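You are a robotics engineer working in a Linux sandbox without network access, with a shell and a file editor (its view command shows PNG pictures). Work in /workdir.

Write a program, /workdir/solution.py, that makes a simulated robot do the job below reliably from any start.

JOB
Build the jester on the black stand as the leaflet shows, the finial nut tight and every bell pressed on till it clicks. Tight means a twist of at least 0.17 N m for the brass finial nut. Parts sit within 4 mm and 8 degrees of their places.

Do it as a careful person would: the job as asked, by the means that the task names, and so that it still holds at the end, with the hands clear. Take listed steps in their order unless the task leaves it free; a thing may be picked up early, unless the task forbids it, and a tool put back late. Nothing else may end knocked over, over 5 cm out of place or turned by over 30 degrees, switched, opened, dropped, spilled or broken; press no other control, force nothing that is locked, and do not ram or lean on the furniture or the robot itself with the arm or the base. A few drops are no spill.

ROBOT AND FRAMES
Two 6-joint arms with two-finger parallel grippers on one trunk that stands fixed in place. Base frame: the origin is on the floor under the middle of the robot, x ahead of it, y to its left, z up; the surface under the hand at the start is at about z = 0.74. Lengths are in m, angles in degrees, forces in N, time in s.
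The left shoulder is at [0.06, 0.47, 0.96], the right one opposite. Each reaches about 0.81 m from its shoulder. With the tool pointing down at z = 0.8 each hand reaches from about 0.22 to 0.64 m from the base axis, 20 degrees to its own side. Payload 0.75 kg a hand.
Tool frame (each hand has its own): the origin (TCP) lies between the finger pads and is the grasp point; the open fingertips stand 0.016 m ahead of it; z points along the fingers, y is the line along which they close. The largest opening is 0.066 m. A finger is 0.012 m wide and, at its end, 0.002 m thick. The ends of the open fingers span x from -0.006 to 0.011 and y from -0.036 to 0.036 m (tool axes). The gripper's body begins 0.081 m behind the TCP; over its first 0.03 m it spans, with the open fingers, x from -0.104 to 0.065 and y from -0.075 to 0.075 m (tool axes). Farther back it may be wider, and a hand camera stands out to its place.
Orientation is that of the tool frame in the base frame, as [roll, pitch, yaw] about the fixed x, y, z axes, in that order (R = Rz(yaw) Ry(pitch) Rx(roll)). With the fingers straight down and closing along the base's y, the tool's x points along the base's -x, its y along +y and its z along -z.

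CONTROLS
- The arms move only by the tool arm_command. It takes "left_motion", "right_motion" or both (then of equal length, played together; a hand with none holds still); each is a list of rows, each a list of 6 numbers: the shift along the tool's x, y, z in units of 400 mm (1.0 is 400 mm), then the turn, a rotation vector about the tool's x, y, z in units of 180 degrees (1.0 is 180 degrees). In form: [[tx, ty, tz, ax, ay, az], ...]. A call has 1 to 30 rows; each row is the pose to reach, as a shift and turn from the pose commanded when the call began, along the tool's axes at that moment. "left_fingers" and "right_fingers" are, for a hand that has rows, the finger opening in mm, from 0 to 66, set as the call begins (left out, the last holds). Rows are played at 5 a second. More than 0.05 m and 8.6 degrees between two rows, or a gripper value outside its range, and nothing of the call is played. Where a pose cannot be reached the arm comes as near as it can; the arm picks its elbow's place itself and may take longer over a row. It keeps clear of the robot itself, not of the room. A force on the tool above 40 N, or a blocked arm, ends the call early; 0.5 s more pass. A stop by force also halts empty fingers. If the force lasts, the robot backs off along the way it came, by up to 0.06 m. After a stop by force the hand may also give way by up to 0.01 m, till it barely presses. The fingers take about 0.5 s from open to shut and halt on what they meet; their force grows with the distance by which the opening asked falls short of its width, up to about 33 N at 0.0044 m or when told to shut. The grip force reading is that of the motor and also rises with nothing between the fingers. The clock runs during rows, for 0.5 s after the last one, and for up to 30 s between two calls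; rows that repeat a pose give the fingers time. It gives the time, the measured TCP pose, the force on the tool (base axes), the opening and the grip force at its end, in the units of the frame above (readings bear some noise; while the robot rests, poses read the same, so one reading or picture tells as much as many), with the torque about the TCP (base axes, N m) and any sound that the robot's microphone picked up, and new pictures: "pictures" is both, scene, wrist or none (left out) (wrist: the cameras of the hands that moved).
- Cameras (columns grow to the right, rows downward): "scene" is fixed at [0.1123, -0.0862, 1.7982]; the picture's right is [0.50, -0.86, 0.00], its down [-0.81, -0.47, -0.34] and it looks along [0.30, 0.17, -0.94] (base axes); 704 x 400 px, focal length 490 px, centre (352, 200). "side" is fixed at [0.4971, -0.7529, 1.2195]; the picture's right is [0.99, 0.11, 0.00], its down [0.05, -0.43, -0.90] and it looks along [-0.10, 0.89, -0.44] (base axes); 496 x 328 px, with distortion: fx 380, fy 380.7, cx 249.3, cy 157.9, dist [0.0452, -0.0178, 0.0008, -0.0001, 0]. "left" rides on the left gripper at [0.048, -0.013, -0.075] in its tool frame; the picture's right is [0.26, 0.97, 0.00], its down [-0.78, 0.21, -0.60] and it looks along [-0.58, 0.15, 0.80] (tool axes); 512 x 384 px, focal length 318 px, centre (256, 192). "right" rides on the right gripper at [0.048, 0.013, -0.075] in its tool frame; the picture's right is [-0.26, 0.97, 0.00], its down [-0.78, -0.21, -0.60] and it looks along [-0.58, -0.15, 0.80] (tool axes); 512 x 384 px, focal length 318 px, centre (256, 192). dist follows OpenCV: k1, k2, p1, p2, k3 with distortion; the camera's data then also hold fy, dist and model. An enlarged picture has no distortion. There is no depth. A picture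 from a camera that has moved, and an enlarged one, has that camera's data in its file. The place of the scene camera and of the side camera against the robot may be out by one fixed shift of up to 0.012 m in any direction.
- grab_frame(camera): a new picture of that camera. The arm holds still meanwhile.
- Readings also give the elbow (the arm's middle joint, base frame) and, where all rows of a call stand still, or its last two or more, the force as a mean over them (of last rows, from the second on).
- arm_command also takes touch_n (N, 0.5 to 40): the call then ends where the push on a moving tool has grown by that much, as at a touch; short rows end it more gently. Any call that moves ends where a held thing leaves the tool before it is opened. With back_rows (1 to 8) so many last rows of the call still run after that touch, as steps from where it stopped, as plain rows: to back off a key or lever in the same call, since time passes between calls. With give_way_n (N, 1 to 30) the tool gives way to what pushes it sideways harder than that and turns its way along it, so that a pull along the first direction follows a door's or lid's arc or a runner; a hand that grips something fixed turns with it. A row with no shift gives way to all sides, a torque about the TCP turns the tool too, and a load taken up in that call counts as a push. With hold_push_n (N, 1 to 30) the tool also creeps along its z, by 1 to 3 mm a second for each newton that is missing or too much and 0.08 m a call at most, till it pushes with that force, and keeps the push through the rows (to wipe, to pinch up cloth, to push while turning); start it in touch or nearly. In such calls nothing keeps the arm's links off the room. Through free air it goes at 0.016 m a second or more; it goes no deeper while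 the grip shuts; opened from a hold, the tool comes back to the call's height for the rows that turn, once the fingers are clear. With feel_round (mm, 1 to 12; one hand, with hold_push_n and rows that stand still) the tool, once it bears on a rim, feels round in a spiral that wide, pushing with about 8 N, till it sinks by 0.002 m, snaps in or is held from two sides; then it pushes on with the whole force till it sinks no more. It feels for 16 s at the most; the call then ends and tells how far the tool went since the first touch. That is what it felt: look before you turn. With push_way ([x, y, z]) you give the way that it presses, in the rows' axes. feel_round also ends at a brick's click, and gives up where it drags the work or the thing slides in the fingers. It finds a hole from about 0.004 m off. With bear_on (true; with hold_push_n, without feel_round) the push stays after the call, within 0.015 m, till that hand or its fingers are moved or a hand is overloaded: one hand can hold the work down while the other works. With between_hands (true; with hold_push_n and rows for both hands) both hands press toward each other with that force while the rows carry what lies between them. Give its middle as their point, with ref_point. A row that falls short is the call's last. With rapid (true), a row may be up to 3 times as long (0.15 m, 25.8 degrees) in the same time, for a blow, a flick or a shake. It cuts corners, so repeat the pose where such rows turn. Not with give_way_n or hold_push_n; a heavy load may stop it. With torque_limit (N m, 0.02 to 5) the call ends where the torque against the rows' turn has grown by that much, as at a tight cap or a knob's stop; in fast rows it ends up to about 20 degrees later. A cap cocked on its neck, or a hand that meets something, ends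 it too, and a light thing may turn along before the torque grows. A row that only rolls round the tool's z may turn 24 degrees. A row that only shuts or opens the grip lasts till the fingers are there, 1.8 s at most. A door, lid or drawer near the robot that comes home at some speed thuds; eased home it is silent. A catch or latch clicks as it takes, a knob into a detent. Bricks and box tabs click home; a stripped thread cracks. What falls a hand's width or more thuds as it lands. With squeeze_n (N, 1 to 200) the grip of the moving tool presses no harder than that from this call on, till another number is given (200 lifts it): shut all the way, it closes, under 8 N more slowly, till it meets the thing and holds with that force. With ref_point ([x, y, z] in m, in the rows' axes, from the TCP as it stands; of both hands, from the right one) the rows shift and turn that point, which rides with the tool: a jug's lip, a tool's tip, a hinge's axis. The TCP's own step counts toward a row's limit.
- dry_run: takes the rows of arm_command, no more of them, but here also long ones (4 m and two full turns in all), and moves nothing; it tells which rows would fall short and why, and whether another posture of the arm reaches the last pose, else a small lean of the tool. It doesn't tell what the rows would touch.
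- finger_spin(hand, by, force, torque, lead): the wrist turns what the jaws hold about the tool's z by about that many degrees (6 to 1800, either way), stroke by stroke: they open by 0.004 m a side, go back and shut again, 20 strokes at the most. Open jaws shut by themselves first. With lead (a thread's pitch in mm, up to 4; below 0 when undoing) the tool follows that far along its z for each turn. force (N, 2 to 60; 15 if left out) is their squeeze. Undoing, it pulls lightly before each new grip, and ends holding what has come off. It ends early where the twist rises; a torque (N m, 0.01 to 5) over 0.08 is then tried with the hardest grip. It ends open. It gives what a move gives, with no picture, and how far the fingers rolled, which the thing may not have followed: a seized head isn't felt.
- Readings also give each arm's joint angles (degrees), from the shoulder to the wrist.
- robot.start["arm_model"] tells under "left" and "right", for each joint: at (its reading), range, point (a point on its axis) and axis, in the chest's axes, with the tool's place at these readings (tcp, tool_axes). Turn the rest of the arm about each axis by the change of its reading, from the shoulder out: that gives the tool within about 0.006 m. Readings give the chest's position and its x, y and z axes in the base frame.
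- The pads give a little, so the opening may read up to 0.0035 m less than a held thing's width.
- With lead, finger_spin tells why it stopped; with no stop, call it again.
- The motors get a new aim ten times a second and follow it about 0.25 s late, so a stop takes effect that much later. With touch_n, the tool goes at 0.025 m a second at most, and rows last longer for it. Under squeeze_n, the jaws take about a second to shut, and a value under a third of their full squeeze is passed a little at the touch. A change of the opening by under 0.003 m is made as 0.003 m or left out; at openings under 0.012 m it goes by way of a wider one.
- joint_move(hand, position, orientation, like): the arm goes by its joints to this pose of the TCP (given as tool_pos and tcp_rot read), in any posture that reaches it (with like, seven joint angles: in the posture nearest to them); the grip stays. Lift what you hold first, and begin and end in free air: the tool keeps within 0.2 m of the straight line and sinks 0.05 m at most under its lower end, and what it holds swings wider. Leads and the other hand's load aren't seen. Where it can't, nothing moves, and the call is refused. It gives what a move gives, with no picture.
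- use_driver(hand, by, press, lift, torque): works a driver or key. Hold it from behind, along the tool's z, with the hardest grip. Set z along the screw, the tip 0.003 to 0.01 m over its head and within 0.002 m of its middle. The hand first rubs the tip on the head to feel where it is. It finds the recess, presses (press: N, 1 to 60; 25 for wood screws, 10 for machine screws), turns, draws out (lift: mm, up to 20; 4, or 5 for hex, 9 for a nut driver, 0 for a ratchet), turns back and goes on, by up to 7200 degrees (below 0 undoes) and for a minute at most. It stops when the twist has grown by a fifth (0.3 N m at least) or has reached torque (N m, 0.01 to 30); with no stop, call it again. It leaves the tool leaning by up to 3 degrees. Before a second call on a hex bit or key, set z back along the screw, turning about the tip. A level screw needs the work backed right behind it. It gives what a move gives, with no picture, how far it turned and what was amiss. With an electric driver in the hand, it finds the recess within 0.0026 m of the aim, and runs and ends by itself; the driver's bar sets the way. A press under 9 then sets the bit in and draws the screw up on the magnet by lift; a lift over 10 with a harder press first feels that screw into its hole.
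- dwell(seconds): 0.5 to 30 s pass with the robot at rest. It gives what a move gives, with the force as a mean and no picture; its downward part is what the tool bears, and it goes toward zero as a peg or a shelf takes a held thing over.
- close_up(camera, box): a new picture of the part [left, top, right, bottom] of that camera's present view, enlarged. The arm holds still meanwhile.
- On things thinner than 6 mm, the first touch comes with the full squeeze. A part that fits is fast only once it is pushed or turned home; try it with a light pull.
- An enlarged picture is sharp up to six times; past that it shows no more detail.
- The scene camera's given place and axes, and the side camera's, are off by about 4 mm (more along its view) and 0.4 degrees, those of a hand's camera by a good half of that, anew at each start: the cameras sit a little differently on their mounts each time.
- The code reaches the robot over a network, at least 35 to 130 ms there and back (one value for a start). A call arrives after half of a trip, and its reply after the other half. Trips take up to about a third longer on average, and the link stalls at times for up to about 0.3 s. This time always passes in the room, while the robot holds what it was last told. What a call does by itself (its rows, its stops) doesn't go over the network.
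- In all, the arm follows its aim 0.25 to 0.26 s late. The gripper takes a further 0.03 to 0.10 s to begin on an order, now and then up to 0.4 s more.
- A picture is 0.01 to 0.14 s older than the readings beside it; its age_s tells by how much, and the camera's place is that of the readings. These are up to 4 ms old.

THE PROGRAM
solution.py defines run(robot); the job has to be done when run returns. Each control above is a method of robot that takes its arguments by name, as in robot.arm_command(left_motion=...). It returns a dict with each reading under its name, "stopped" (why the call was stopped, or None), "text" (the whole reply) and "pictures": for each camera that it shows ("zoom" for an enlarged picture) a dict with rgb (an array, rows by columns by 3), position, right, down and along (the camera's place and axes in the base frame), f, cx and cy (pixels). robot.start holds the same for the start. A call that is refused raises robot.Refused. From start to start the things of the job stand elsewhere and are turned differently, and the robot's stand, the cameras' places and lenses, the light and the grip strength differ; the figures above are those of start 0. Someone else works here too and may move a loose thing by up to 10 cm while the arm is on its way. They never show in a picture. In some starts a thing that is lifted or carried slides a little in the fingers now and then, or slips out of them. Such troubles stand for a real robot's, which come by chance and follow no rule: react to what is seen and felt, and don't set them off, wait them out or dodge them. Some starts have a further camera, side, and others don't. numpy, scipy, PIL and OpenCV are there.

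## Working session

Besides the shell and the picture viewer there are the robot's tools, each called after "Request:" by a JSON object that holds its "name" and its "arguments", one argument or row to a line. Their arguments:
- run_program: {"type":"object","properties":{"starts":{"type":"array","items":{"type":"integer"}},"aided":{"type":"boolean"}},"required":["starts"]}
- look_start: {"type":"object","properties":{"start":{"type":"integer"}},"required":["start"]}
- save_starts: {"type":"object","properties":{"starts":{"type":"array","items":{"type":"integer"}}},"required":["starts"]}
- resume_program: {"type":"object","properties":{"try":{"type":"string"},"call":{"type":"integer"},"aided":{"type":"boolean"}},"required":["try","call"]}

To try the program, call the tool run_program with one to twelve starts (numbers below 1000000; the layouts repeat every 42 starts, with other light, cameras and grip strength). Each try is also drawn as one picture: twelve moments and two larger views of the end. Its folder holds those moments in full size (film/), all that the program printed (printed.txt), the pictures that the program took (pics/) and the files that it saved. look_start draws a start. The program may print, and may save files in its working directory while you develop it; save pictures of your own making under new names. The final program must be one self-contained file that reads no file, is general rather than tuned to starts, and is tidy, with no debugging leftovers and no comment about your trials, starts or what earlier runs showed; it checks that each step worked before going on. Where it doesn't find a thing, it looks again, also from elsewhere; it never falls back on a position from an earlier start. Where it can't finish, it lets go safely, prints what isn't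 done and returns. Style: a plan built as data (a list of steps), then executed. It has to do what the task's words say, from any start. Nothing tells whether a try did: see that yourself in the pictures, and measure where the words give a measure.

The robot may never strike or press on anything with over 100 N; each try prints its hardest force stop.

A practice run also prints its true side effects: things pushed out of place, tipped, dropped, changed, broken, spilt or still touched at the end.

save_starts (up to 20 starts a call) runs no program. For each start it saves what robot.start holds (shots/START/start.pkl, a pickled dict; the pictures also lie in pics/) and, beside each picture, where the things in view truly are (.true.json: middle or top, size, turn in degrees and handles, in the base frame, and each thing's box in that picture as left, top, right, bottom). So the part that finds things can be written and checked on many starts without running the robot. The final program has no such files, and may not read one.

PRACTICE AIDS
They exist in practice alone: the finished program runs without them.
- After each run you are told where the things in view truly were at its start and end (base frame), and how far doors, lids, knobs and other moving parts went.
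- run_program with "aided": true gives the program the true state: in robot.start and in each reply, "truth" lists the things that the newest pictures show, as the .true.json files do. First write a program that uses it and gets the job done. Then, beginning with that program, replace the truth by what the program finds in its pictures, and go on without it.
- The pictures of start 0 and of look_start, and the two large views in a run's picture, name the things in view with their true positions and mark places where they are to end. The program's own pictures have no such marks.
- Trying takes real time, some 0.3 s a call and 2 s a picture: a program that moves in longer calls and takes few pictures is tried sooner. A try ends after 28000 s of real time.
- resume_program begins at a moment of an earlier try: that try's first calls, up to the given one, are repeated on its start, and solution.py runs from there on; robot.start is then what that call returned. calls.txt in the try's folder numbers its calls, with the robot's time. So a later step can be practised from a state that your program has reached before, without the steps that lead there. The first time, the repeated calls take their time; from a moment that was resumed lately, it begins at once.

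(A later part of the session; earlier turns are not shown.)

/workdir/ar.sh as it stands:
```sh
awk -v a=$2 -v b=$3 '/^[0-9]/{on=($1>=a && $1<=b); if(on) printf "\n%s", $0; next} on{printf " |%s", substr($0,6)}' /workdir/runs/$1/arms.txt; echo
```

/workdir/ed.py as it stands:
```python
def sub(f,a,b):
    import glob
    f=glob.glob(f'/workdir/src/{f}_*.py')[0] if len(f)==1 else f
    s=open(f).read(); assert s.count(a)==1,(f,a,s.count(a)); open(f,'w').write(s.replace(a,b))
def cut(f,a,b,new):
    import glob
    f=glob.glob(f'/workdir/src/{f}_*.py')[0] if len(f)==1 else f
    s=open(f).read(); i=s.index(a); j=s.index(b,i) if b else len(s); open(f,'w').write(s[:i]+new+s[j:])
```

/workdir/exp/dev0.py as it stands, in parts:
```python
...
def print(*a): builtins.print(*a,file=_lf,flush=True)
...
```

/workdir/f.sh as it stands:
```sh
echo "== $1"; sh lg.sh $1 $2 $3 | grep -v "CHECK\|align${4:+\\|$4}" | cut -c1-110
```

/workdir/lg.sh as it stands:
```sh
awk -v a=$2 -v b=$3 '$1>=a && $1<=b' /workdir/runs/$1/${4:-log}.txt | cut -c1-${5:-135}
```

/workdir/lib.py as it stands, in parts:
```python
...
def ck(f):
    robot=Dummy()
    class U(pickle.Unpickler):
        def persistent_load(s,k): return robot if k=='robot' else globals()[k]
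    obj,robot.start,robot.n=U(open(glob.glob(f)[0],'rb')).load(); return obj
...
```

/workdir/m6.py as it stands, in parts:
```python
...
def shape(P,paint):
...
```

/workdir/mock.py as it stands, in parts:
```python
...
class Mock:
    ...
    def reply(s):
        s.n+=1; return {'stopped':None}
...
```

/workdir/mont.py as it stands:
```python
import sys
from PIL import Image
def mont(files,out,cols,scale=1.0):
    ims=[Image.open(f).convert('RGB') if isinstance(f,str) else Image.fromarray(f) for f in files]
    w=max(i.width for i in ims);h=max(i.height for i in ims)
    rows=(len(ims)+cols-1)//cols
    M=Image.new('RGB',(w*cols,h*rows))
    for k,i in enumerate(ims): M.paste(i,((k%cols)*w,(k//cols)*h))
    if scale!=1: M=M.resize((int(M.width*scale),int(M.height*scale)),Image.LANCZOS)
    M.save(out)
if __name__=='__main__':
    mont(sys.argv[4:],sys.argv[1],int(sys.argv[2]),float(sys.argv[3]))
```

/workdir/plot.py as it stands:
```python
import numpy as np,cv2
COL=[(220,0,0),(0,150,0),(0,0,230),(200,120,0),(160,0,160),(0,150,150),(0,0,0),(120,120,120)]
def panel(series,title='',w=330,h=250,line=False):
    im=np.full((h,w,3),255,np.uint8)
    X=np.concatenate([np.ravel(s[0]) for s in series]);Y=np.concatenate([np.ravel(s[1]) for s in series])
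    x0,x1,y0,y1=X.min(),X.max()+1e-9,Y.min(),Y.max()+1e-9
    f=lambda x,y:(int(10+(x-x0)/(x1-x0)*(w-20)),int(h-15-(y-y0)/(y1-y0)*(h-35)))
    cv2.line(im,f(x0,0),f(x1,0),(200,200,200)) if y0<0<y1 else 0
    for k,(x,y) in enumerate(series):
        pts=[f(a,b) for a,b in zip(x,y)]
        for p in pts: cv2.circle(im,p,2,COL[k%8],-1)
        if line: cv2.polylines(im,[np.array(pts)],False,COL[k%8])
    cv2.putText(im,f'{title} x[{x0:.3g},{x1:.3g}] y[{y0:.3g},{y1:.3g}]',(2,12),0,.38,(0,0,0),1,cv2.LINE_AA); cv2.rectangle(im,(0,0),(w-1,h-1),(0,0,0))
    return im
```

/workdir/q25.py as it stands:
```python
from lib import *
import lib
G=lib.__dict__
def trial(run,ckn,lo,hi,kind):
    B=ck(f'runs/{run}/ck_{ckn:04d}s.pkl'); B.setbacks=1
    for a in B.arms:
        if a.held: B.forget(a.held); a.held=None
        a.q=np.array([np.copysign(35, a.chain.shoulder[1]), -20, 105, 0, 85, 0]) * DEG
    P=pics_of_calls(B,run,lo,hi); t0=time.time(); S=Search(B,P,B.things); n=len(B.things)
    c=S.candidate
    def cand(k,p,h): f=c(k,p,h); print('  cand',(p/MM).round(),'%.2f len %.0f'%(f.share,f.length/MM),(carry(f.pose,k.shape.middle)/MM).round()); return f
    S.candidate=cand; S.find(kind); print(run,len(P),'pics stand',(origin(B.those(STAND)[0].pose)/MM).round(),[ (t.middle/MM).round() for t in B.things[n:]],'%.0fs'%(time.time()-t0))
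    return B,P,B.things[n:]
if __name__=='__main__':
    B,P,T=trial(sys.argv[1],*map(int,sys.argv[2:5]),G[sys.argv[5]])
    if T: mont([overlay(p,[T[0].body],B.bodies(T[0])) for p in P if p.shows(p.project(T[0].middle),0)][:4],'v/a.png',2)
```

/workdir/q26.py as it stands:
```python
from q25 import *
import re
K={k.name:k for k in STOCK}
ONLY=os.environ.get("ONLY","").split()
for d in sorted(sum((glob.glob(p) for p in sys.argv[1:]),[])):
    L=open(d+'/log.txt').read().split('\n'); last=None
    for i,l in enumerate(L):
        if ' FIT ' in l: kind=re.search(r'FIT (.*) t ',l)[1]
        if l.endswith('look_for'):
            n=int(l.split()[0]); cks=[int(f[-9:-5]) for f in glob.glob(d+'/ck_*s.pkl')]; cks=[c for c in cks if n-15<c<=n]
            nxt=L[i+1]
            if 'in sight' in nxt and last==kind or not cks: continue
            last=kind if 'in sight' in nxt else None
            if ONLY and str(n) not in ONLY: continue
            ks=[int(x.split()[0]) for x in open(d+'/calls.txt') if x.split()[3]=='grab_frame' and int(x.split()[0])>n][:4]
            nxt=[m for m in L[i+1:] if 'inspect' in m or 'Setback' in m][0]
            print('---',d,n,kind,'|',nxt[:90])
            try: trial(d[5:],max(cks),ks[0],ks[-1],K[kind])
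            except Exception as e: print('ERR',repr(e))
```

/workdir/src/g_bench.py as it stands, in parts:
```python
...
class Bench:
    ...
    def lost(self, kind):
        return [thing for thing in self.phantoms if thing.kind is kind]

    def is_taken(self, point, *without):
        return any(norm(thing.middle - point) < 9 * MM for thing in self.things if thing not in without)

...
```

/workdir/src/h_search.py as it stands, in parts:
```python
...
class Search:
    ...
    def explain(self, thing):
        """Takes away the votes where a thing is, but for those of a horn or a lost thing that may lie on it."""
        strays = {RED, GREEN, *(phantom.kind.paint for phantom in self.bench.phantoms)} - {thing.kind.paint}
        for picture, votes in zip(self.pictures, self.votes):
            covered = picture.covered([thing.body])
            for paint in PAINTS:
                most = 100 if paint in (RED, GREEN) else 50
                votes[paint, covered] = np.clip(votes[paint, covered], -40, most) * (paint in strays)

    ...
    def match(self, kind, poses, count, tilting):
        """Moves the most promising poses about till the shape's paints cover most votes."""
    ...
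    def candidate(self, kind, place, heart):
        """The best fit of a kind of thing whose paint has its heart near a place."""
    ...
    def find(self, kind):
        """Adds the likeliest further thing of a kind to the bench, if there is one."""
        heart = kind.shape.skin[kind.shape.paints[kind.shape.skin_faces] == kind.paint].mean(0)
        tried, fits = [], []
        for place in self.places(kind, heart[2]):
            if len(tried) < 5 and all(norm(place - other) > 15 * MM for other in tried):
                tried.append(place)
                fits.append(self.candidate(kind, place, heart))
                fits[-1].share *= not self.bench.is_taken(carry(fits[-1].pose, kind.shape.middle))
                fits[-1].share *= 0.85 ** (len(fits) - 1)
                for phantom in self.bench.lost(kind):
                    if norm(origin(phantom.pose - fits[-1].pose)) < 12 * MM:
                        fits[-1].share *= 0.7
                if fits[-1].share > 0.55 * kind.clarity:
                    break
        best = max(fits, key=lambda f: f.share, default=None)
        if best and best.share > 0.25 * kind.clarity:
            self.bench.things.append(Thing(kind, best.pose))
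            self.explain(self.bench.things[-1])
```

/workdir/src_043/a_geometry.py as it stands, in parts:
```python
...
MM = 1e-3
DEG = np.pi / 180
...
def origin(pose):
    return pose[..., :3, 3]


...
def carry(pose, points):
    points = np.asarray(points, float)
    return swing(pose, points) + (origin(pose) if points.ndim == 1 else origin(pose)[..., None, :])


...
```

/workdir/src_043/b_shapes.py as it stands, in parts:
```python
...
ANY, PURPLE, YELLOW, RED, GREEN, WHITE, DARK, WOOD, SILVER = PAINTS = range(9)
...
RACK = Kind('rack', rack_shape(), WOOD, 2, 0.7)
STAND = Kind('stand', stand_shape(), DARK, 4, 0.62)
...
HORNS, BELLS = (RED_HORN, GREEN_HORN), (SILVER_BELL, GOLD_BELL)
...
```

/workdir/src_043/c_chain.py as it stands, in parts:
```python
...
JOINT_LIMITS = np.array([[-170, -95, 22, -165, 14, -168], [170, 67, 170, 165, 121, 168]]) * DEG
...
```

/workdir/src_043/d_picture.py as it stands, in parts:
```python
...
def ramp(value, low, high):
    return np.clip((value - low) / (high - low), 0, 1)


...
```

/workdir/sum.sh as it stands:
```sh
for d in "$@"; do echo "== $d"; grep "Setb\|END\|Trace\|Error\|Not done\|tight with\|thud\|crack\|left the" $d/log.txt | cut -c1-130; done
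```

View /workdir/v/a.png

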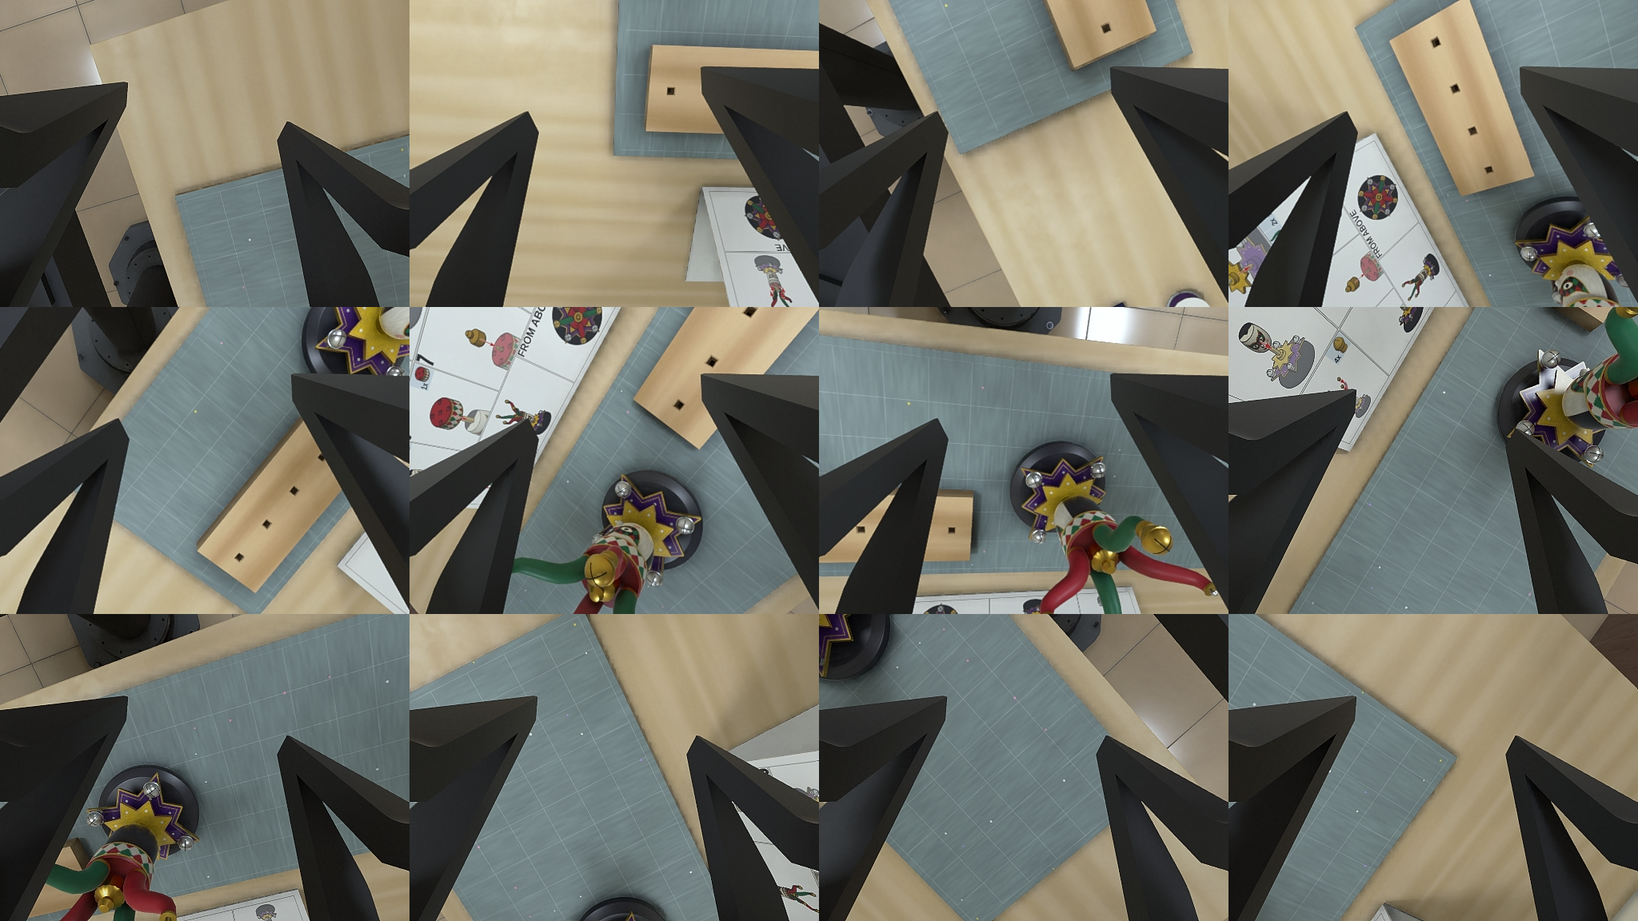

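```bash
cd /workdir && cat > /tmp/e.py <<'E'
import sys; sys.path.insert(0,'/workdir')
from ed import *
sub('h',"- {thing.kind.paint}","- {thing.kind.paint, SILVER}")
cut('h','''            if len(tried) < 5 and''','''        best = max(fits''','''            if len(tried) < 7 and all(norm(place - other) > 15 * MM for other in tried):
                seen = self.candidate(kind, place, heart)
                seen.share *= 0.85 ** len(tried) * ramp(seen.length, 0.012, 0.04)
                seen.share *= not self.bench.is_taken(carry(seen.pose, kind.shape.middle))
                seen.share *= 0.7 ** sum(norm(origin(lost.pose - seen.pose)) < 12 * MM for lost in self.bench.lost(kind))
                tried.append(place)
                fits.append(seen)
                if seen.share > 0.55 * kind.clarity:
                    break
''')
E
python3 /tmp/e.py; ONLY="805 228 2425 2098" python3 q26.py 'runs/040*' 'runs/039*' | cut -c1-120;  python3 q25.py 043_start85 545 550 570 FRILL
```

```text
--- runs/039_start17 805 nut |  865    inspect nut 0.33 [373.6 198.6 758.3] moved 10.2 tilt 127 #134
  cand [ 686. -252.  759.] 0.16 len 84 [ 681. -252.  754.]
  cand [497.  33. 759.] 0.17 len 5 [499.  33. 763.]
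  cand [565.  30. 759.] 0.58 len 7 [565.  35. 767.]
  cand [ 579. -118.  777.] 0.08 len 35 [ 582. -108.  776.]
  cand [ 580. -174.  777.] 0.08 len 39 [ 581. -180.  773.]
  cand [509.  17. 777.] 0.07 len 10 [511.  13. 778.]
  cand [488.  65. 759.] 0.45 len 4 [488.  66. 764.]
039_start17 4 pics stand [526.  49. 749.] [array([ 681., -252.,  754.])] 17s
--- runs/039_start2 228 silver bell |  253    inspect silver bell 0.37 [370.1 42.2 760.3] moved 2.0 tilt 85 #31
  cand [369.  44. 759.] 0.32 len 204 [372.  44. 758.]
  cand [365.  44. 777.] 0.22 len 152 [363.  42. 765.]
  cand [369.  48. 795.] 0.16 len 113 [371.  47. 786.]
  cand [469. -52. 759.] 0.27 len 100 [473. -58. 765.]
  cand [429. -52. 759.] 0.37 len 60 [429. -55. 761.]
  cand [337. -24. 904.] 0.13 len 49 [333. -29. 898.]
  cand [365.  84. 904.] 0.12 len 78 [369.  84. 913.]
039_start2 4 pics stand [529.  71. 749.] [array([372.,  44., 758.])] 23s
--- runs/040_start56 2425 gold bell | 2553 Setback: no gold bell is in sight
  cand [427.  57. 758.] 0.05 len 0 [426.  57. 761.]
  cand [454.  16. 776.] 0.45 len 6 [458.  19. 783.]
  cand [470.  28. 758.] 0.21 len 1 [469.  29. 761.]
  cand [445.   4. 794.] 0.13 len 21 [447.   5. 801.]
  cand [519. -94. 758.] 0.00 len 0 [519. -94. 760.]
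  cand [410.  25. 794.] 0.18 len 37 [407.  22. 792.]
  cand [418.  41. 776.] 0.28 len 11 [419.  45. 782.]
040_start56 4 pics stand [453.  49. 749.] [] 10s
--- runs/040_start57 2098 gold bell | 2233 Setback: no gold bell is in sight
  cand [408. 104. 758.] 0.38 len 12 [404. 104. 760.]
  cand [424.  76. 758.] 0.39 len 7 [422.  77. 760.]
  cand [404.  92. 776.] 0.28 len 20 [404.  93. 780.]
  cand [420.  64. 776.] 0.30 len 10 [421.  66. 780.]
  cand [388.  83. 794.] 0.10 len 40 [389.  88. 800.]
  cand [506. -84. 758.] 0.26 len 13 [504. -83. 759.]
  cand [453.  48. 794.] 0.07 len 18 [451.  43. 792.]
040_start57 4 pics stand [441.  92. 749.] [] 19s
  cand [493.  12. 754.] 0.24 len 245 [490.   6. 761.]
  cand [489.  16. 790.] 0.49 len 1262 [488.  24. 789.]
043_start85 4 pics stand [501. -35. 749.] [array([488.,  24., 789.])] 2s
```

```bash
cd /workdir && sh sum.sh runs/043_start101 runs/043_start91 runs/043_start92 runs/043_start96 | cut -c1-110
```

```text
== runs/043_start101
 218 Setback: the right arm was stopped: stopped in row 3 (right hand): the force on the tool passed its limit
 357 Setback: the right arm does not reach there
 694 Setback: the silver bell cannot be seated as it is held
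 717 Setback: the silver bell is not where it was
1521 Setback: the crown is not where it was
2045 The nut is tight with 0.26 N m
2067 Setback: the green horn is not where it was
2460 Setback: the green horn is not where it was
2592 Setback: no green horn is in sight
2713 Setback: no green horn is in sight
2834 Setback: no green horn is in sight
2955 Setback: no green horn is in sight
3076 Setback: no green horn is in sight
3197 Setback: no green horn is in sight
3197 END real 6911 cpu 351
== runs/043_start91
 346 Setback: the silver bell does not click
 474 Setback: the silver bell does not click
 605 Setback: the silver bell does not click
1028 Setback: the silver bell does not click
1170 Setback: the silver bell does not click
1311 Setback: the silver bell does not click
1452 Setback: the silver bell does not click
1632 Setback: the silver bell does not click
1765 Setback: the silver bell does not click
1901 Setback: the silver bell does not click
2035 Setback: the silver bell does not click
2212 Setback: the silver bell does not click
3165 Setback: the nut does not get tight
3165 END real 8214 cpu 367
== runs/043_start92
  93    >> 93 heard: thud
  93    >> 93 stopped in row 6 (left hand): the held thing left the tool; the commanded pose is now the measur
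  93 Setback: the left arm was stopped: stopped in row 6 (left hand): the held thing left the tool; the comman
 232 Setback: the right arm does not reach there
 402 Setback: the silver bell cannot be seated as it is held
 491 Setback: the silver bell does not click
 945 Setback: the head is not where it was
1510 The nut is tight with 0.25 N m
2132 Setback: the gold bell cannot be seated as it is held
2564 Setback: the red horn has moved
2711 Setback: the red horn has moved
2812 Setback: the red horn is not where it was
2865 Setback: the red horn is not where it was
2915 Setback: the red horn is not where it was
2969 Setback: the red horn is not where it was
3022 Setback: the red horn is not where it was
3022 END real 7120 cpu 510
== runs/043_start96
 220 Setback: the silver bell cannot be seated as it is held
 781 Setback: the silver bell does not go on
1641 The nut is tight with 0.26 N m
2308 Setback: the right arm does not reach there
2482 Setback: the fingers do not get round the gold bell
2891 Setback: the left arm was stopped: stopped in row 6 (left hand): the force on the tool passed its limit a
3035 Setback: the red horn is not where it was
3153 Setback: the red horn has moved
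3259 Setback: the red horn has moved
3373 Setback: the gold bell does not click
3509 Setback: the red horn has moved
3616 Setback: the red horn is not where it was
3664 Setback: the red horn is not where it was
3747 Setback: the red horn is not where it was
3747 END real 9120 cpu 647
```

```bash
cd /workdir && sh f.sh 043_start101 2045 2470 'grip\|sink\|press\|align\|bearings\|follow' | cut -c1-130 | head -40; python3 -c "
from lib import *
for f in sorted(glob.glob('runs/043_start101/ck_*.pkl'))[:16:3]:
    B=ck(f); print(f[-9:],[(t.kind.name[:5],(t.middle/MM).round().tolist()) for t in B.things if t.kind in HORNS+(RACK,STAND)])
"; cat exp/dev0.py | head -50
```

```text
== 043_start101
2045    look nut 0.35 [-0.0 -0.0 -0.2 0.0 0.0 0.7] #352
2045    look 97 lean 23 h 0.09 turned 0.7 yaw 17.9 [500.8 26.6 894.3] TRUE nut -109.0 crown 108.0 stand -70.0 
2045 The nut is tight with 0.26 N m
2057 Done: screw the nut tight
2057 FIT green horn t 3438 real 5047
2067    inspect green horn 0.01 [579.6 -384.3 749.1] moved 0.0 tilt 57 #355
2067 Setback: the green horn is not where it was
2067   free_hands
2071 FIT green horn t 3459 real 5064
2071   look_for
2092    inspect green horn 0.42 [641.7 -463.1 747.0] moved 0.7 tilt 90 #356
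2102    sight_host crown 0.59 [-0.4 0.1 0.2 0.0 0.0 -0.0] #358
2102    sight_host crown 0.58 [-0.3 0.1 0.2 -0.1 -0.1 -0.1] #359
2102   take right green horn cost 0.5 w 16/26 lean 3 tilt 2 [5.3 -1.0 23.3]
2109    reach_for green horn 0.41 [-0.3 -0.0 0.1 -0.0 -0.0 0.1] #360
2114    shut w 16.5 [1.6 0.0 -0.0]
2117   hand_over
2120   take left green horn cost 0.5 w 13/22 lean 40 tilt 36 [22.1 0.1 37.9]
2126    reach_for green horn 0.62 [1.9 0.8 0.7 -0.8 -0.7 0.2] #363
2134    shut w 13.2 [0.4 0.0 -1.0]
2179    is_seated green horn 0.48 [-0.4 0.3 0.2 2.0 0.1 1.3] #372
2180 FIT red horn t 3677 real 5268
2190    inspect red horn 0.66 [680.3 -237.0 749.4] moved 4.3 tilt 99 #374
2190   relay
2190   take right red horn cost 3.8 w 17/31 lean 33 tilt 16 [2.1 2.2 15.0]
2195    reach_for red horn 0.59 [1.1 0.0 -0.2 0.4 0.4 0.2] #375
2202    shut w 17.4 [1.9 0.0 1.4]
2205   set_down
2224    inspect red horn 0.61 [410.8 157.5 755.9] moved 4.0 tilt 90 #377
2233    sight_host crown 0.67 [-0.1 0.2 0.5 0.0 0.0 0.0] #379
2233    sight_host crown 0.67 [-0.1 0.2 0.5 0.0 0.0 0.0] #380
2233   take left red horn cost 0.7 w 16/26 lean 32 tilt 2 [5.2 0.2 23.5]
2238    reach_for red horn 0.62 [-1.1 -0.3 0.1 -0.0 0.2 -0.2] #381
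2246    shut w 16.8 [0.6 0.0 0.1]
2310    is_seated red horn 0.60 [-0.4 0.7 1.0 -1.0 1.6 0.4] #392
2311 FIT red horn t 3946 real 5547
2321    inspect red horn 0.63 [602.9 -87.4 756.5] moved 2.0 tilt 90 #394
2321   relay
2321   take right red horn cost 1.0 w 16/22 lean 24 tilt 9 [6.7 1.7 25.5]
_0063.pkl [('rack', [581.0, -213.0, 761.0]), ('stand', [528.0, 37.0, 826.0]), ('red h', [605.0, -88.0, 757.0]), ('green', [580.0, -384.0, 749.0]), ('red h', [681.0, -238.0, 754.0]), ('green', [634.0, -277.0, 772.0])]
0218s.pkl [('rack', [581.0, -213.0, 761.0]), ('stand', [528.0, 36.0, 827.0]), ('red h', [605.0, -88.0, 757.0]), ('green', [580.0, -384.0, 749.0]), ('red h', [681.0, -238.0, 754.0]), ('green', [634.0, -277.0, 772.0])]
0717s.pkl [('rack', [581.0, -213.0, 761.0]), ('stand', [531.0, 19.0, 827.0]), ('red h', [605.0, -88.0, 757.0]), ('green', [580.0, -384.0, 749.0]), ('red h', [681.0, -238.0, 754.0]), ('green', [634.0, -277.0, 772.0])]
_1352.pkl [('rack', [581.0, -213.0, 761.0]), ('stand', [522.0, 22.0, 827.0]), ('red h', [605.0, -88.0, 757.0]), ('green', [580.0, -384.0, 749.0]), ('red h', [681.0, -238.0, 754.0]), ('green', [634.0, -277.0, 772.0])]
1521s.pkl [('rack', [581.0, -213.0, 761.0]), ('stand', [520.0, 24.0, 827.0]), ('red h', [605.0, -88.0, 757.0]), ('green', [580.0, -384.0, 749.0]), ('red h', [681.0, -238.0, 754.0]), ('green', [634.0, -277.0, 772.0])]
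_2057.pkl [('rack', [581.0, -213.0, 761.0]), ('stand', [500.0, 27.0, 827.0]), ('red h', [605.0, -88.0, 757.0]), ('green', [580.0, -384.0, 749.0]), ('red h', [681.0, -238.0, 754.0]), ('green', [634.0, -277.0, 772.0])]
import re,pickle,builtins,time,os,traceback
from PIL import Image
np.set_printoptions(linewidth=200,suppress=True,precision=2)
_lf=open('log.txt','w')
def print(*a): builtins.print(*a,file=_lf,flush=True)
def fmt(T): return np.r_[origin(T)/MM,Rotation.from_matrix(T[:3,:3]).as_euler('xyz',degrees=True)]
U6=np.array([MM]*3+[DEG]*3)
class Spy:
    def __init__(s,r): s.r=r; s.n=0; s.truth=[]; s.start=r.start; s.Refused=r.Refused
    def __getattr__(s,k):
        def f(**a):
            s.n+=1; o=getattr(s.r,k)(**a); s.truth=o.get('truth') or s.truth
            for l in o['text'].split('\n'):
                if re.search('heard|sound|click|thud|crack|stopped|left the|slip',l,re.I): print('   >>',s.n,l[:200])
            return o
        return f
_k=[0]
def show(name,pics,bodies,others=()):
    ims=[]
    for pic in pics:
        im=np.clip(pic.rgb,0,255).astype(np.uint8).copy()
        for i,(sh,po) in enumerate(bodies):
            e=Edges(pic,sh,po,list(others)+[b for j,b in enumerate(bodies) if j!=i],1.2*MM)
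            b,m=e.pulls(np.zeros(len(e.uv)),0.25*MM)
            for (u,v),w in zip(e.uv,b): cv2.circle(im,(int(u*16),int(v*16)),14,(0,255,0) if w>.3 else (255,0,255),-1,cv2.LINE_AA,4)
        cv2.putText(im,f'{_k[0]} {name}',(4,18),0,.6,(255,255,0),2); ims.append(cv2.resize(im,(512,384)))
    Image.fromarray(np.hstack(ims)).save(f'x{_k[0]:03d}_{name.split()[0]}.jpg',quality=90); _k[0]+=1
class _P(pickle.Pickler):
    def persistent_id(s,o):
        if isinstance(o,Spy): return 'robot'
        if isinstance(o,(Kind,Shape,type)):
            for k,v in globals().items():
                if v is o: return k
def save(obj,robot,name):
    with open(f'ck_{robot.n:04d}{"s"*(name=="setback")}.pkl','wb') as f: _P(f).dump((obj,robot.start,robot.n))
    print('CHECKPOINT',robot.n,name)
def restore(robot):
    import glob
    t=robot.start['t']
    for f in sorted(glob.glob('/workdir/runs/*/ck_*.pkl'),key=os.path.getmtime,reverse=True):
        if RESUME in f:
            class U(pickle.Unpickler):
                def persistent_load(s,k): return robot if k=='robot' else globals()[k]
            obj,robot.start,robot.n=U(open(f,'rb')).load(); return obj
```

View /workdir/runs/043_start101/film.png

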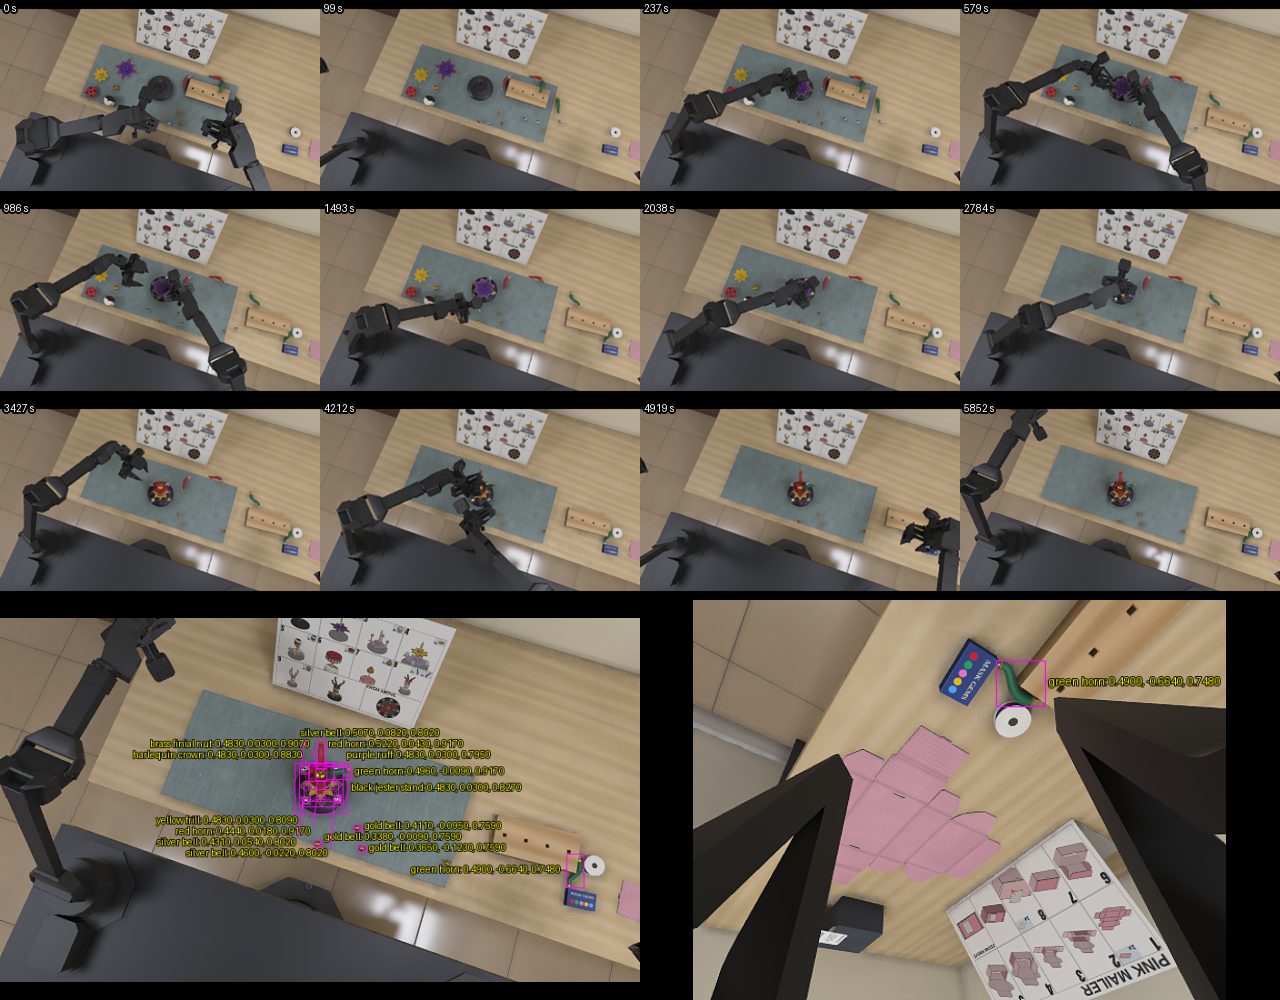

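```bash
cd /workdir && sh lg.sh 043_start101 186 226 | cut -c1-220; sh ar.sh 043_start101 196 224 | cut -c1-130
```

```text
 187     press 6 [-0.5 -0.7 -0.7] F [-11.0 -9.8 6.7]
 187    sink [-2.5 -0.7 4.0] -> [-0.5 -0.7 -0.7] True F [-11.0 -9.8 6.7] lean 42
 188    grip1 0.47 [0.1 -0.1 -0.1 0.6 0.7 -1.1] w 17.4 #22
 190    align silver bell 0.50 [0.1 0.1 -0.0 -0.0 -0.0 0.0] #23
 190    grip2 0.50 [-0.1 0.1 0.1 -0.2 0.2 -0.1] w 17.4 #23
 190    align silver bell 0.50 [-0.0 -0.0 0.0 0.0 -0.0 0.0] #24
 190    take_bearings ruff 0.28 [-0.0 -0.9 -1.4 0.0 0.0 0.4] #24
 190    take_bearings ruff 0.39 [-0.6 -0.4 1.7 -0.1 4.1 -0.6] #25
 190    bearings [0.4 -0.1 1.2] slip 2 vantages 1
 191     press 7 [0.1 -0.2 1.3] F [2.6 3.6 7.7]
 192     rock 7 lean [0.0 0.0] at [-0.5 -1.5 0.1] F [16.8 13.0 1.6] y [-0.9 0.5 0.0] 
 193    grip1 0.48 [0.1 -0.0 -0.2 0.1 -0.5 -0.2] w 17.4 #26
 194     press 8 [-0.3 -2.1 0.8] F [-6.1 -4.9 8.9]
 195     rock 8 lean [0.0 -3.5] at [-0.6 -3.4 0.3] F [15.9 14.2 2.2] y [-0.9 0.5 0.0] 
 196     rock 8 lean [3.0 -1.7] at [-0.7 -3.5 -0.4] F [-10.5 -7.3 10.9] y [-0.9 0.5 0.1] 
 197     rock 8 lean [3.0 1.8] at [-1.1 -3.4 -0.7] F [-7.3 -6.0 10.3] y [-0.9 0.5 0.0] 
 198     rock 8 lean [-0.0 3.5] at [-0.8 -1.7 -0.4] F [15.0 13.5 3.6] y [-0.9 0.5 -0.0] 
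 199     rock 8 lean [-3.0 1.7] at [-0.7 -2.7 0.4] F [15.2 14.9 0.8] y [-0.9 0.5 -0.1] 
 200     rock 8 lean [-3.0 -1.8] at [-0.6 -3.9 0.7] F [13.8 12.8 2.2] y [-0.9 0.5 -0.0] 
 201     rock 8 lean [0.0 -3.5] at [-0.9 -3.6 -0.4] F [-8.9 -6.2 11.6] y [-0.9 0.5 0.0] 
 202     rock 8 lean [0.0 0.0] at [-0.8 -3.1 -0.6] F [-8.5 -9.0 11.0] y [-0.9 0.5 0.0] 
 203    grip1 0.46 [-0.3 -0.0 0.3 -0.9 1.2 0.9] w 17.4 #27
 204     press 9.5 [-0.7 -2.6 0.1] F [-7.9 -6.2 11.9]
 205     rock 9.5 lean [0.0 -7.0] at [-1.4 -3.5 -0.1] F [14.6 13.4 3.1] y [-0.9 0.5 0.1] 
 206     rock 9.5 lean [6.1 -3.5] at [-1.9 -3.4 -1.0] F [-9.8 -7.8 11.5] y [-0.8 0.5 0.1] 
 207     rock 9.5 lean [6.0 3.5] at [-2.0 -3.6 -0.6] F [-6.2 -5.5 11.5] y [-0.8 0.5 0.1] 
 208     rock 9.5 lean [-0.0 7.0] at [0.3 0.9 -4.1] F [8.0 6.6 16.0] y [-0.9 0.5 0.1] 
 209     rock 9.5 lean [-6.1 3.5] at [1.4 2.7 -5.8] F [7.5 6.5 19.3] y [-0.9 0.5 -0.0] 
 210    >> 210 heard: snap
 210     rock 9.5 lean [-6.0 -3.5] at [0.7 3.2 -7.0] F [10.1 7.2 14.9] y [-0.9 0.5 0.1] CLICK
 214 CHECKPOINT 214 silver bell
 214 FIT silver bell t 390 real 434
 218    >> 218 stopped in row 3 (right hand): the force on the tool passed its limit at 48 N (the readings are from after the stop); th
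 218    inspect silver bell 0.00 [492.5 -423.7 758.6] moved 0.0 tilt 4 #28
 218 Setback: the right arm was stopped: stopped in row 3 (right hand): the force on the tool passed its limit at 48 N (the readings ar
 218 CHECKPOINT 218 setback
 218   free_hands
 224 FIT silver bell t 405 real 458

196 r q [42.21 65.71 37.87 19.28 38.24 -29.85] tip [586.3 34.6 797.8] F [-10.5 -7.3 10.9] w 17.4 | bear goal-q [0.04 0.59 -1.22 -0
197 r q [42.94 68.44 31.00 13.41 44.03 -25.34] tip [585.9 35.3 797.4] F [-7.3 -6.0 10.3] w 17.4 | bear goal-q [0.05 0.83 -1.76 -0.
198 r q [43.92 68.26 31.12 9.42 43.25 -23.84] tip [585.8 37.3 797.8] F [15.0 13.4 3.6] w 17.4 | bear goal-q [0.05 -0.69 1.54 -0.06
199 r q [44.16 63.91 41.16 10.46 34.23 -26.13] tip [585.5 36.0 798.7] F [15.3 14.8 0.8] w 17.4 | bear goal-q [0.04 -0.01 0.33 0.28
200 r q [43.25 62.10 46.17 18.04 29.56 -32.71] tip [585.6 34.3 799.1] F [13.8 12.8 2.2] w 17.4 | bear goal-q [0.20 0.19 0.04 -0.09
201 r q [42.39 63.06 44.49 22.31 31.78 -34.40] tip [585.7 34.3 798.0] F [-8.9 -6.2 11.6] w 17.4 | bear goal-q [0.09 0.21 -0.26 0.1
202 r q [43.14 64.78 39.65 15.38 36.12 -28.76] tip [585.8 35.3 797.7] F [-8.5 -9.0 11.0] w 17.4 | bear goal-q [0.08 0.21 -0.41 -0.
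204 r q [43.22 64.94 39.35 15.01 36.29 -28.17] tip [585.7 35.7 797.3] F [-7.9 -6.2 11.9] w 17.4 | exert goal-q [-0.04 -0.10 0.20 0
205 r q [41.59 62.03 48.00 30.80 28.88 -41.24] tip [585.4 33.6 798.4] F [14.6 13.3 3.1] w 17.4 | bear goal-q [0.12 0.13 0.11 0.23 
206 r q [41.20 67.69 33.99 22.73 42.29 -29.60] tip [585.9 34.2 797.2] F [-9.8 -7.8 11.5] w 17.4 | bear goal-q [0.03 0.38 -0.69 -0.
207 r q [41.58 68.45 31.73 19.90 44.13 -27.63] tip [585.7 34.2 797.6] F [-6.2 -5.5 11.5] w 17.4 | bear goal-q [1.11 2.55 -13.73 -8
208 r q [42.74 68.10 33.38 16.42 40.35 -26.53] tip [587.5 38.9 794.2] F [8.0 6.6 16.0] w 17.4 | bear goal-q [1.93 2.90 -12.63 -11.
209 r q [43.31 63.00 47.16 22.72 25.41 -35.77] tip [587.6 40.2 792.8] F [7.5 6.5 19.3] w 17.4 | bear goal-q [1.82 0.12 -3.99 -17.1
210 r q [41.91 61.82 53.32 47.02 20.15 -57.44] tip [586.9 39.5 791.6] F [10.1 7.2 14.9] w 17.4 | bear goal-q [1.71 -1.38 -1.76 -25
211 r q [40.40 63.81 53.99 74.30 21.48 -80.82] tip [590.5 44.4 790.8] F [-7.0 -7.6 16.8] w 17.1 | fingers goal-q [1.51 -1.98 -0.67
212 r q [39.05 66.88 53.44 95.10 26.04 -95.75] tip [594.5 46.9 787.4] F [-7.8 -6.9 16.8] w 27.9 | fingers goal-q [1.35 -3.08 0.55 
213 r q [35.68 62.59 68.14 116.26 37.23 -114.88] tip [582.0 9.5 789.2] F [10.9 10.5 3.3] w 27.9 | glide goal-q [1.13 -5.30 2.17 -1
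214 l q [-22.33 46.38 81.10 -82.06 44.60 21.63] tip [572.6 89.9 831.4] F [0.2 -0.6 -1.0] w 66.0 | fingers goal-q [0.02 0.02 -0.03 
215 l q [35.06 -20.28 104.76 0.33 85.32 -0.17] tip [306.1 625.8 1077.3] F [5.7 3.4 3.1] w 66.0 | follow goal-q [-0.06 0.28 0.24 -0
216 l q [35.07 -20.41 105.01 0.32 85.30 -0.15] tip [305.2 625.3 1076.5] F [6.7 3.3 3.3] w 66.0
217 r q [17.70 32.75 105.13 -23.81 43.63 15.11] tip [484.4 -411.2 748.7] F [3.5 3.0 0.7] w 27.0 | follow goal-q [3.87 -8.71 -0.41 
218 r q [16.71 33.02 104.57 -21.60 43.47 10.46] tip [486.3 -412.3 747.4] F [-2.1 -0.6 6.4] w 65.7
219 l q [35.10 -20.43 105.03 0.24 85.30 -0.22] tip [305.3 625.0 1076.5] F [-2.1 -2.4 -2.6] w 66.0 | fingers goal-q [-0.03 0.02 -0.
220 l q [35.13 -20.43 105.01 0.33 85.32 -0.19] tip [304.9 625.4 1076.6] F [3.8 1.8 2.8] w 66.0
221 r q [16.66 32.97 104.45 -21.64 43.25 10.91] tip [488.3 -412.0 748.1] F [-1.1 0.1 -2.9] w 66.0 | fingers goal-q [0.05 0.05 0.12
222 r q [16.67 32.93 104.41 -21.68 43.08 11.20] tip [489.2 -411.6 748.5] F [-1.4 0.0 -3.9] w 66.0 | fingers goal-q [-0.01 0.04 0.0
223 r q [18.04 26.07 104.00 -19.94 48.83 10.47] tip [490.6 -400.8 799.9] F [0.4 -0.6 -4.7] w 66.0 | glide goal-q [-0.05 1.11 -0.15
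224 r q [18.05 26.10 103.86 -19.80 49.33 9.95] tip [489.5 -400.9 800.3] F [-3.3 -0.2 -1.7] w 66.0
```

```bash
cd /workdir && grep -rhi "short\|out of reach\|as near" runs/0[0-2]*/printed.txt runs/0[0-3]*/log.txt 2>/dev/null | cut -c1-330 | sed 's/[0-9.]\+/N/g' | sort | uniq -c | sort -rn | head -8; python3 -c "
from lib import *
B=ck('runs/043_start101/ck_0214.pkl'); print(B.arms[1].reply['text']); print(list(B.arms[1].reply)); print(JOINT_LIMITS/DEG)
B=ck('runs/043_start101/ck_0218s.pkl'); print(B.arms[1].reply['text'][:600])"
```

```text
t: 388.9
left_tool_pos: [0.5602, 0.1137, 0.8405]
left_tcp_rot: [-120.3, -2.0, -165.0]
left_force: [-8.1, 3.9, 2.3]
left_torque: [-0.08, 0.06, -0.14]
left_gripper_width: 0.066
left_gripper_force: 0.1
left_joint angles: [22.3, 46.4, 0.0, 81.1, 82.7, 44.7, -22.0]
left_elbow: [0.299, 0.3721, 1.1242]
right_tool_pos: [0.5463, 0.0126, 0.7863]
right_tcp_rot: [135.2, 63.5, -157.4]
right_force: [10.9, 10.5, 3.3]
right_torque: [0.0, 0.02, -0.16]
right_gripper_width: 0.0279
right_gripper_force: 1.6
right_joint angles: [35.7, 62.6, 0.0, 68.1, 116.1, 37.2, -114.8]
right_elbow: [0.2989, -0.2991, 1.0449]
right joints allow a turn about the tool's z of: [290.0, -60.0]
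chest position: [-0.0, 0.0001, 0.96]
chest axes: [[1.0, 0.0, 0.0001], [0.0, 1.0, -0.0001], [-0.0001, 0.0001, 1.0]]
['stopped', 'text', 't', 'left_tool_pos', 'left_tcp_rot', 'left_force', 'left_torque', 'left_gripper_width', 'left_gripper_force', 'left_joint angles', 'left_elbow', 'right_tool_pos', 'right_tcp_rot', 'right_force', 'right_torque', 'right_gripper_width', 'right_gripper_force', 'right_joint angles', 'right_elbow', "right joints allow a turn about the tool's z of", 'chest position', 'chest axes', 'truth', 'pictures']
[[-170.  -95.   22. -165.   14. -168.]
 [ 170.   67.  170.  165.  121.  168.]]
t: 402.5
left_tool_pos: [0.2924, 0.6345, 1.0935]
left_tcp_rot: [179.8, 10.1, -144.7]
left_force: [0.9, 0.7, 2.7]
left_torque: [-0.04, 0.14, 0.04]
left_gripper_width: 0.066
left_gripper_force: 0.0
left_joint angles: [-35.1, -20.4, 0.0, 105.1, -0.2, 85.3, 0.2]
left_elbow: [0.0201, 0.4421, 1.2621]
right_tool_pos: [0.476, -0.3979, 0.7644]
right_tcp_rot: [-165.3, -0.4, -157.9]
right_force: [-2.1, -0.6, 6.4]
right_torque: [0.37, -0.02, 0.1]
right_gripper_width: 0.0657
right_gripper_force: 0.1
right_joint angles: [16.7, 33.0, 0.0, 104.5, -21.5, 43.5, 10.4]
right_elbow: [0.264, -0.4089, 1.1789]
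right 
```

```bash
cd /workdir && sed -n 1,58p src/c_chain.py; cat > q27.py <<'E'
from lib import *
import re
B=ck('runs/043_start101/ck_0214.pkl'); print([j['range'] for j in B.robot.start['arm_model']['right']['joints']] if 'joints' in B.robot.start['arm_model']['right'] else B.robot.start['arm_model']['right'])
R=[]
for d in sorted(glob.glob('runs/03[6-9]*')+glob.glob('runs/04*')):
    L=open(d+'/arms.txt').read().split('\n')
    for a,b in zip(L,L[1:]):
        m=re.match(r'(\d+) (\w) q \[(.*?)\]',a); n=re.match(r'\s+(\w+) goal-q \[(.*?)\]',b)
        if m and n: R.append((d[5:],int(m[1]),n[1],np.array(m[3].split(),float),np.array(n[2].split(),float)))
pickle.dump(R,open('/tmp/R.pkl','wb'))
Q=np.array([r[3] for r in R]); E=np.array([r[4] for r in R]); print(len(R),Q.min(0),Q.max(0))
G=Q+E; fol=np.array([r[2] in('follow','settle') for r in R])
for lo in range(16,40,3):
    k=fol&(G[:,2]>lo)&(G[:,2]<=lo+3)
    if k.any(): print('q2',lo,k.sum(),np.percentile(E[k,2],[0,10,50,90]))
for lo in range(63,73,1):
    k=fol&(G[:,1]>lo)&(G[:,1]<=lo+1)
    if k.any(): print('q1',lo,k.sum(),np.percentile(E[k,1],[10,50,90,100]))
for r in R:
    if r[2] in('follow','settle') and abs(r[4]).max()>2.5: print(*r)
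E
python3 q27.py | cut -c1-170 | head -80
```

```text
# ---------------------------------------------------------------- kinematics

JOINT_AXES = np.array([Z, Y, Y, X, Y, X])
TOOL_AXES = axes(-Z, Y, X, np.zeros(3))
JOINT_LIMITS = np.array([[-170, -95, 22, -165, 14, -168], [170, 67, 170, 165, 121, 168]]) * DEG
GRACE = 3 * DEG


class Chain:
    """An arm's geometry: as its motors read it, and as it truly is once calibrated."""

    def __init__(self, model, chest, mount):
        points = np.array(model['point'])
        self.shoulder = points[1] + chest
        self.upper, self.fore = norm(points[3] - points[1]), norm(points[5] - points[3])
        self.hand = norm(model['tcp'] - points[5])
        rise = points[3] - points[1]
        self.crook = np.arctan2(dot(np.cross(Z, rise), model['axis'][1]), rise[2]) - model['at'][1] * DEG
        self.links = np.array([shift(self.shoulder), np.eye(4),
                               shift(carry(turn(Y, self.crook), self.upper * Z)) @ turn(Y, -np.pi / 2),
                               shift(self.fore * X), np.eye(4), np.eye(4)])
        self.last_link = shift(self.hand * X) @ TOOL_AXES
        self.mount = self.true_mount = mount
        self.assume(np.zeros((7, 6)))
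        doubt = np.tile([1 * MM] * 3 + [0.15 * DEG] * 3, (7, 1))
        doubt[:6, 3:] += JOINT_AXES * np.array([[1], [1], [1], [3], [3], [4]]) * DEG
        doubt[0] = [15 * MM, 15 * MM, 5 * MM, 0.5 * DEG, 0.5 * DEG, 1.5 * DEG]
        doubt[6] = [2.5 * MM] * 3 + [0.25 * DEG] * 3
        self.doubt = doubt.ravel()
        self.covariance = np.diag(self.doubt ** 2)

    def assume(self, errors):
        """Takes these shifts and turns of the six links and of the camera for the true ones."""
        flaws = frame(errors[:, 3:], errors[:, :3])
        self.errors, self.true_links, self.lens = errors, self.links @ flaws[:6], self.true_mount @ flaws[6]

    def fix_camera(self, mount):
        self.true_mount = mount
        self.doubt[-6:] = [0.4 * MM] * 3 + [0.1 * DEG] * 3
        self.assume(np.r_[self.errors[:6], np.zeros((1, 6))])

    def frames(self, q, true=True):
        """The frame before each joint, then the tool's."""
        out, pose = [], np.eye(4)
        turns = frame(q[..., None] * JOINT_AXES)
        for k, link in enumerate(self.true_links if true else self.links):
            out.append(pose @ link)
            pose = out[k] @ turns[..., k, :, :]
        return out + [pose @ self.last_link]

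    def tool(self, q, true=True):
        return self.frames(q, true)[6]

    def jacobian(self, q, point=(0, 0, 0)):
        """Shift and turn, for each joint, of a point that rides with the tool."""
        frames = self.frames(q)
{'at': [39.04, 1.03, 0.0, 92.75, -0.1, 86.88, 39.08], 'range': [[-175.0, 175.0], [-104.0, 70.0], [0.0, 0.0], [2.0, 178.0], [-175.0, 175.0], [-105.0, 126.0], [-175.0, 175.
87536 [ -96.62  -32.44   14.43 -147.43   10.11 -174.65] [ 90.07  72.01 146.22 144.81 125.62 174.85]
q2 16 1 [-1.56 -1.56 -1.56 -1.56]
q2 19 3 [-0.13 -0.12 -0.1   0.01]
q2 22 9 [-0.91 -0.68 -0.19  0.91]
q2 25 25 [-1.76 -1.28  0.14  0.98]
q2 28 111 [-1.99 -1.03 -0.1   0.83]
q2 31 162 [-1.65 -0.83 -0.02  0.9 ]
q2 34 226 [-1.64 -0.73 -0.05  0.76]
q2 37 452 [-1.6  -0.67 -0.03  0.66]
q1 63 94 [-0.4  -0.06  0.22  1.91]
q1 64 60 [-0.51 -0.05  0.29  0.49]
q1 65 23 [-0.56 -0.03  0.24  0.8 ]
q1 66 5 [-0.31 -0.18  0.14  0.28]
q1 67 3 [-0.89 -0.55 -0.25 -0.18]
q1 68 11 [-0.64 -0.05  0.36  0.38]
q1 69 2 [-0.45 -0.29 -0.13 -0.09]
037_start0 1162 follow [-15.18  24.12  74.17 -28.33  79.02  38.37] [-2.34 -3.72  1.54 -0.09  0.68 -3.11]
039_start2 1374 follow [ 34.98  61.28  14.43   0.18 103.51 137.53] [-0.08  1.91 -3.2   0.2   1.81 -0.19]
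039_start44 714 follow [-50.18  59.    14.74  23.91 102.56 -75.01] [ 0.11  1.57 -3.5   0.32  1.45  1.04]
040_start59 2058 follow [-73.82  45.29  78.7   68.52  33.76  79.58] [ 0.08  4.19  1.33  6.6  -3.44 -7.67]
040_start59 2063 settle [-71.91  49.67  73.45  67.91  31.95  82.08] [-0.13  4.02  1.53  7.1  -3.29 -8.1 ]
040_start59 2064 settle [-71.94  50.03  73.67  67.93  31.58  82.21] [-0.1   3.66  1.31  7.07 -2.92 -8.24]
040_start59 2065 settle [-72.01  50.13  74.15  67.92  31.49  82.23] [-0.03  3.56  0.83  7.08 -2.83 -8.26]
040_start59 2066 settle [-72.05  50.23  74.92  68.74  31.37  81.32] [ 0.01  3.47  0.07  6.26 -2.71 -7.35]
040_start59 2067 settle [-71.9   50.56  74.82  68.59  30.9   81.6 ] [-0.14  3.13  0.16  6.42 -2.24 -7.62]
042_start92 658 settle [ 29.12  39.03  77.09  33.83  38.34 -57.63] [ 0.03  2.81  0.4  -0.63 -0.45 -0.47]
042_start92 659 settle [ 29.15  39.27  77.08  33.59  38.31 -57.66] [ 0.    2.57  0.41 -0.38 -0.42 -0.44]
043_start101 217 follow [ 17.7   32.75 105.13 -23.81  43.63  15.11] [ 3.87 -8.71 -0.41 -4.71 10.95  3.76]
043_start99 202 follow [-43.13 -10.91 120.39   7.39  65.28 -10.14] [  8.13  -9.09 -15.39  -7.39  19.72  10.14]
```

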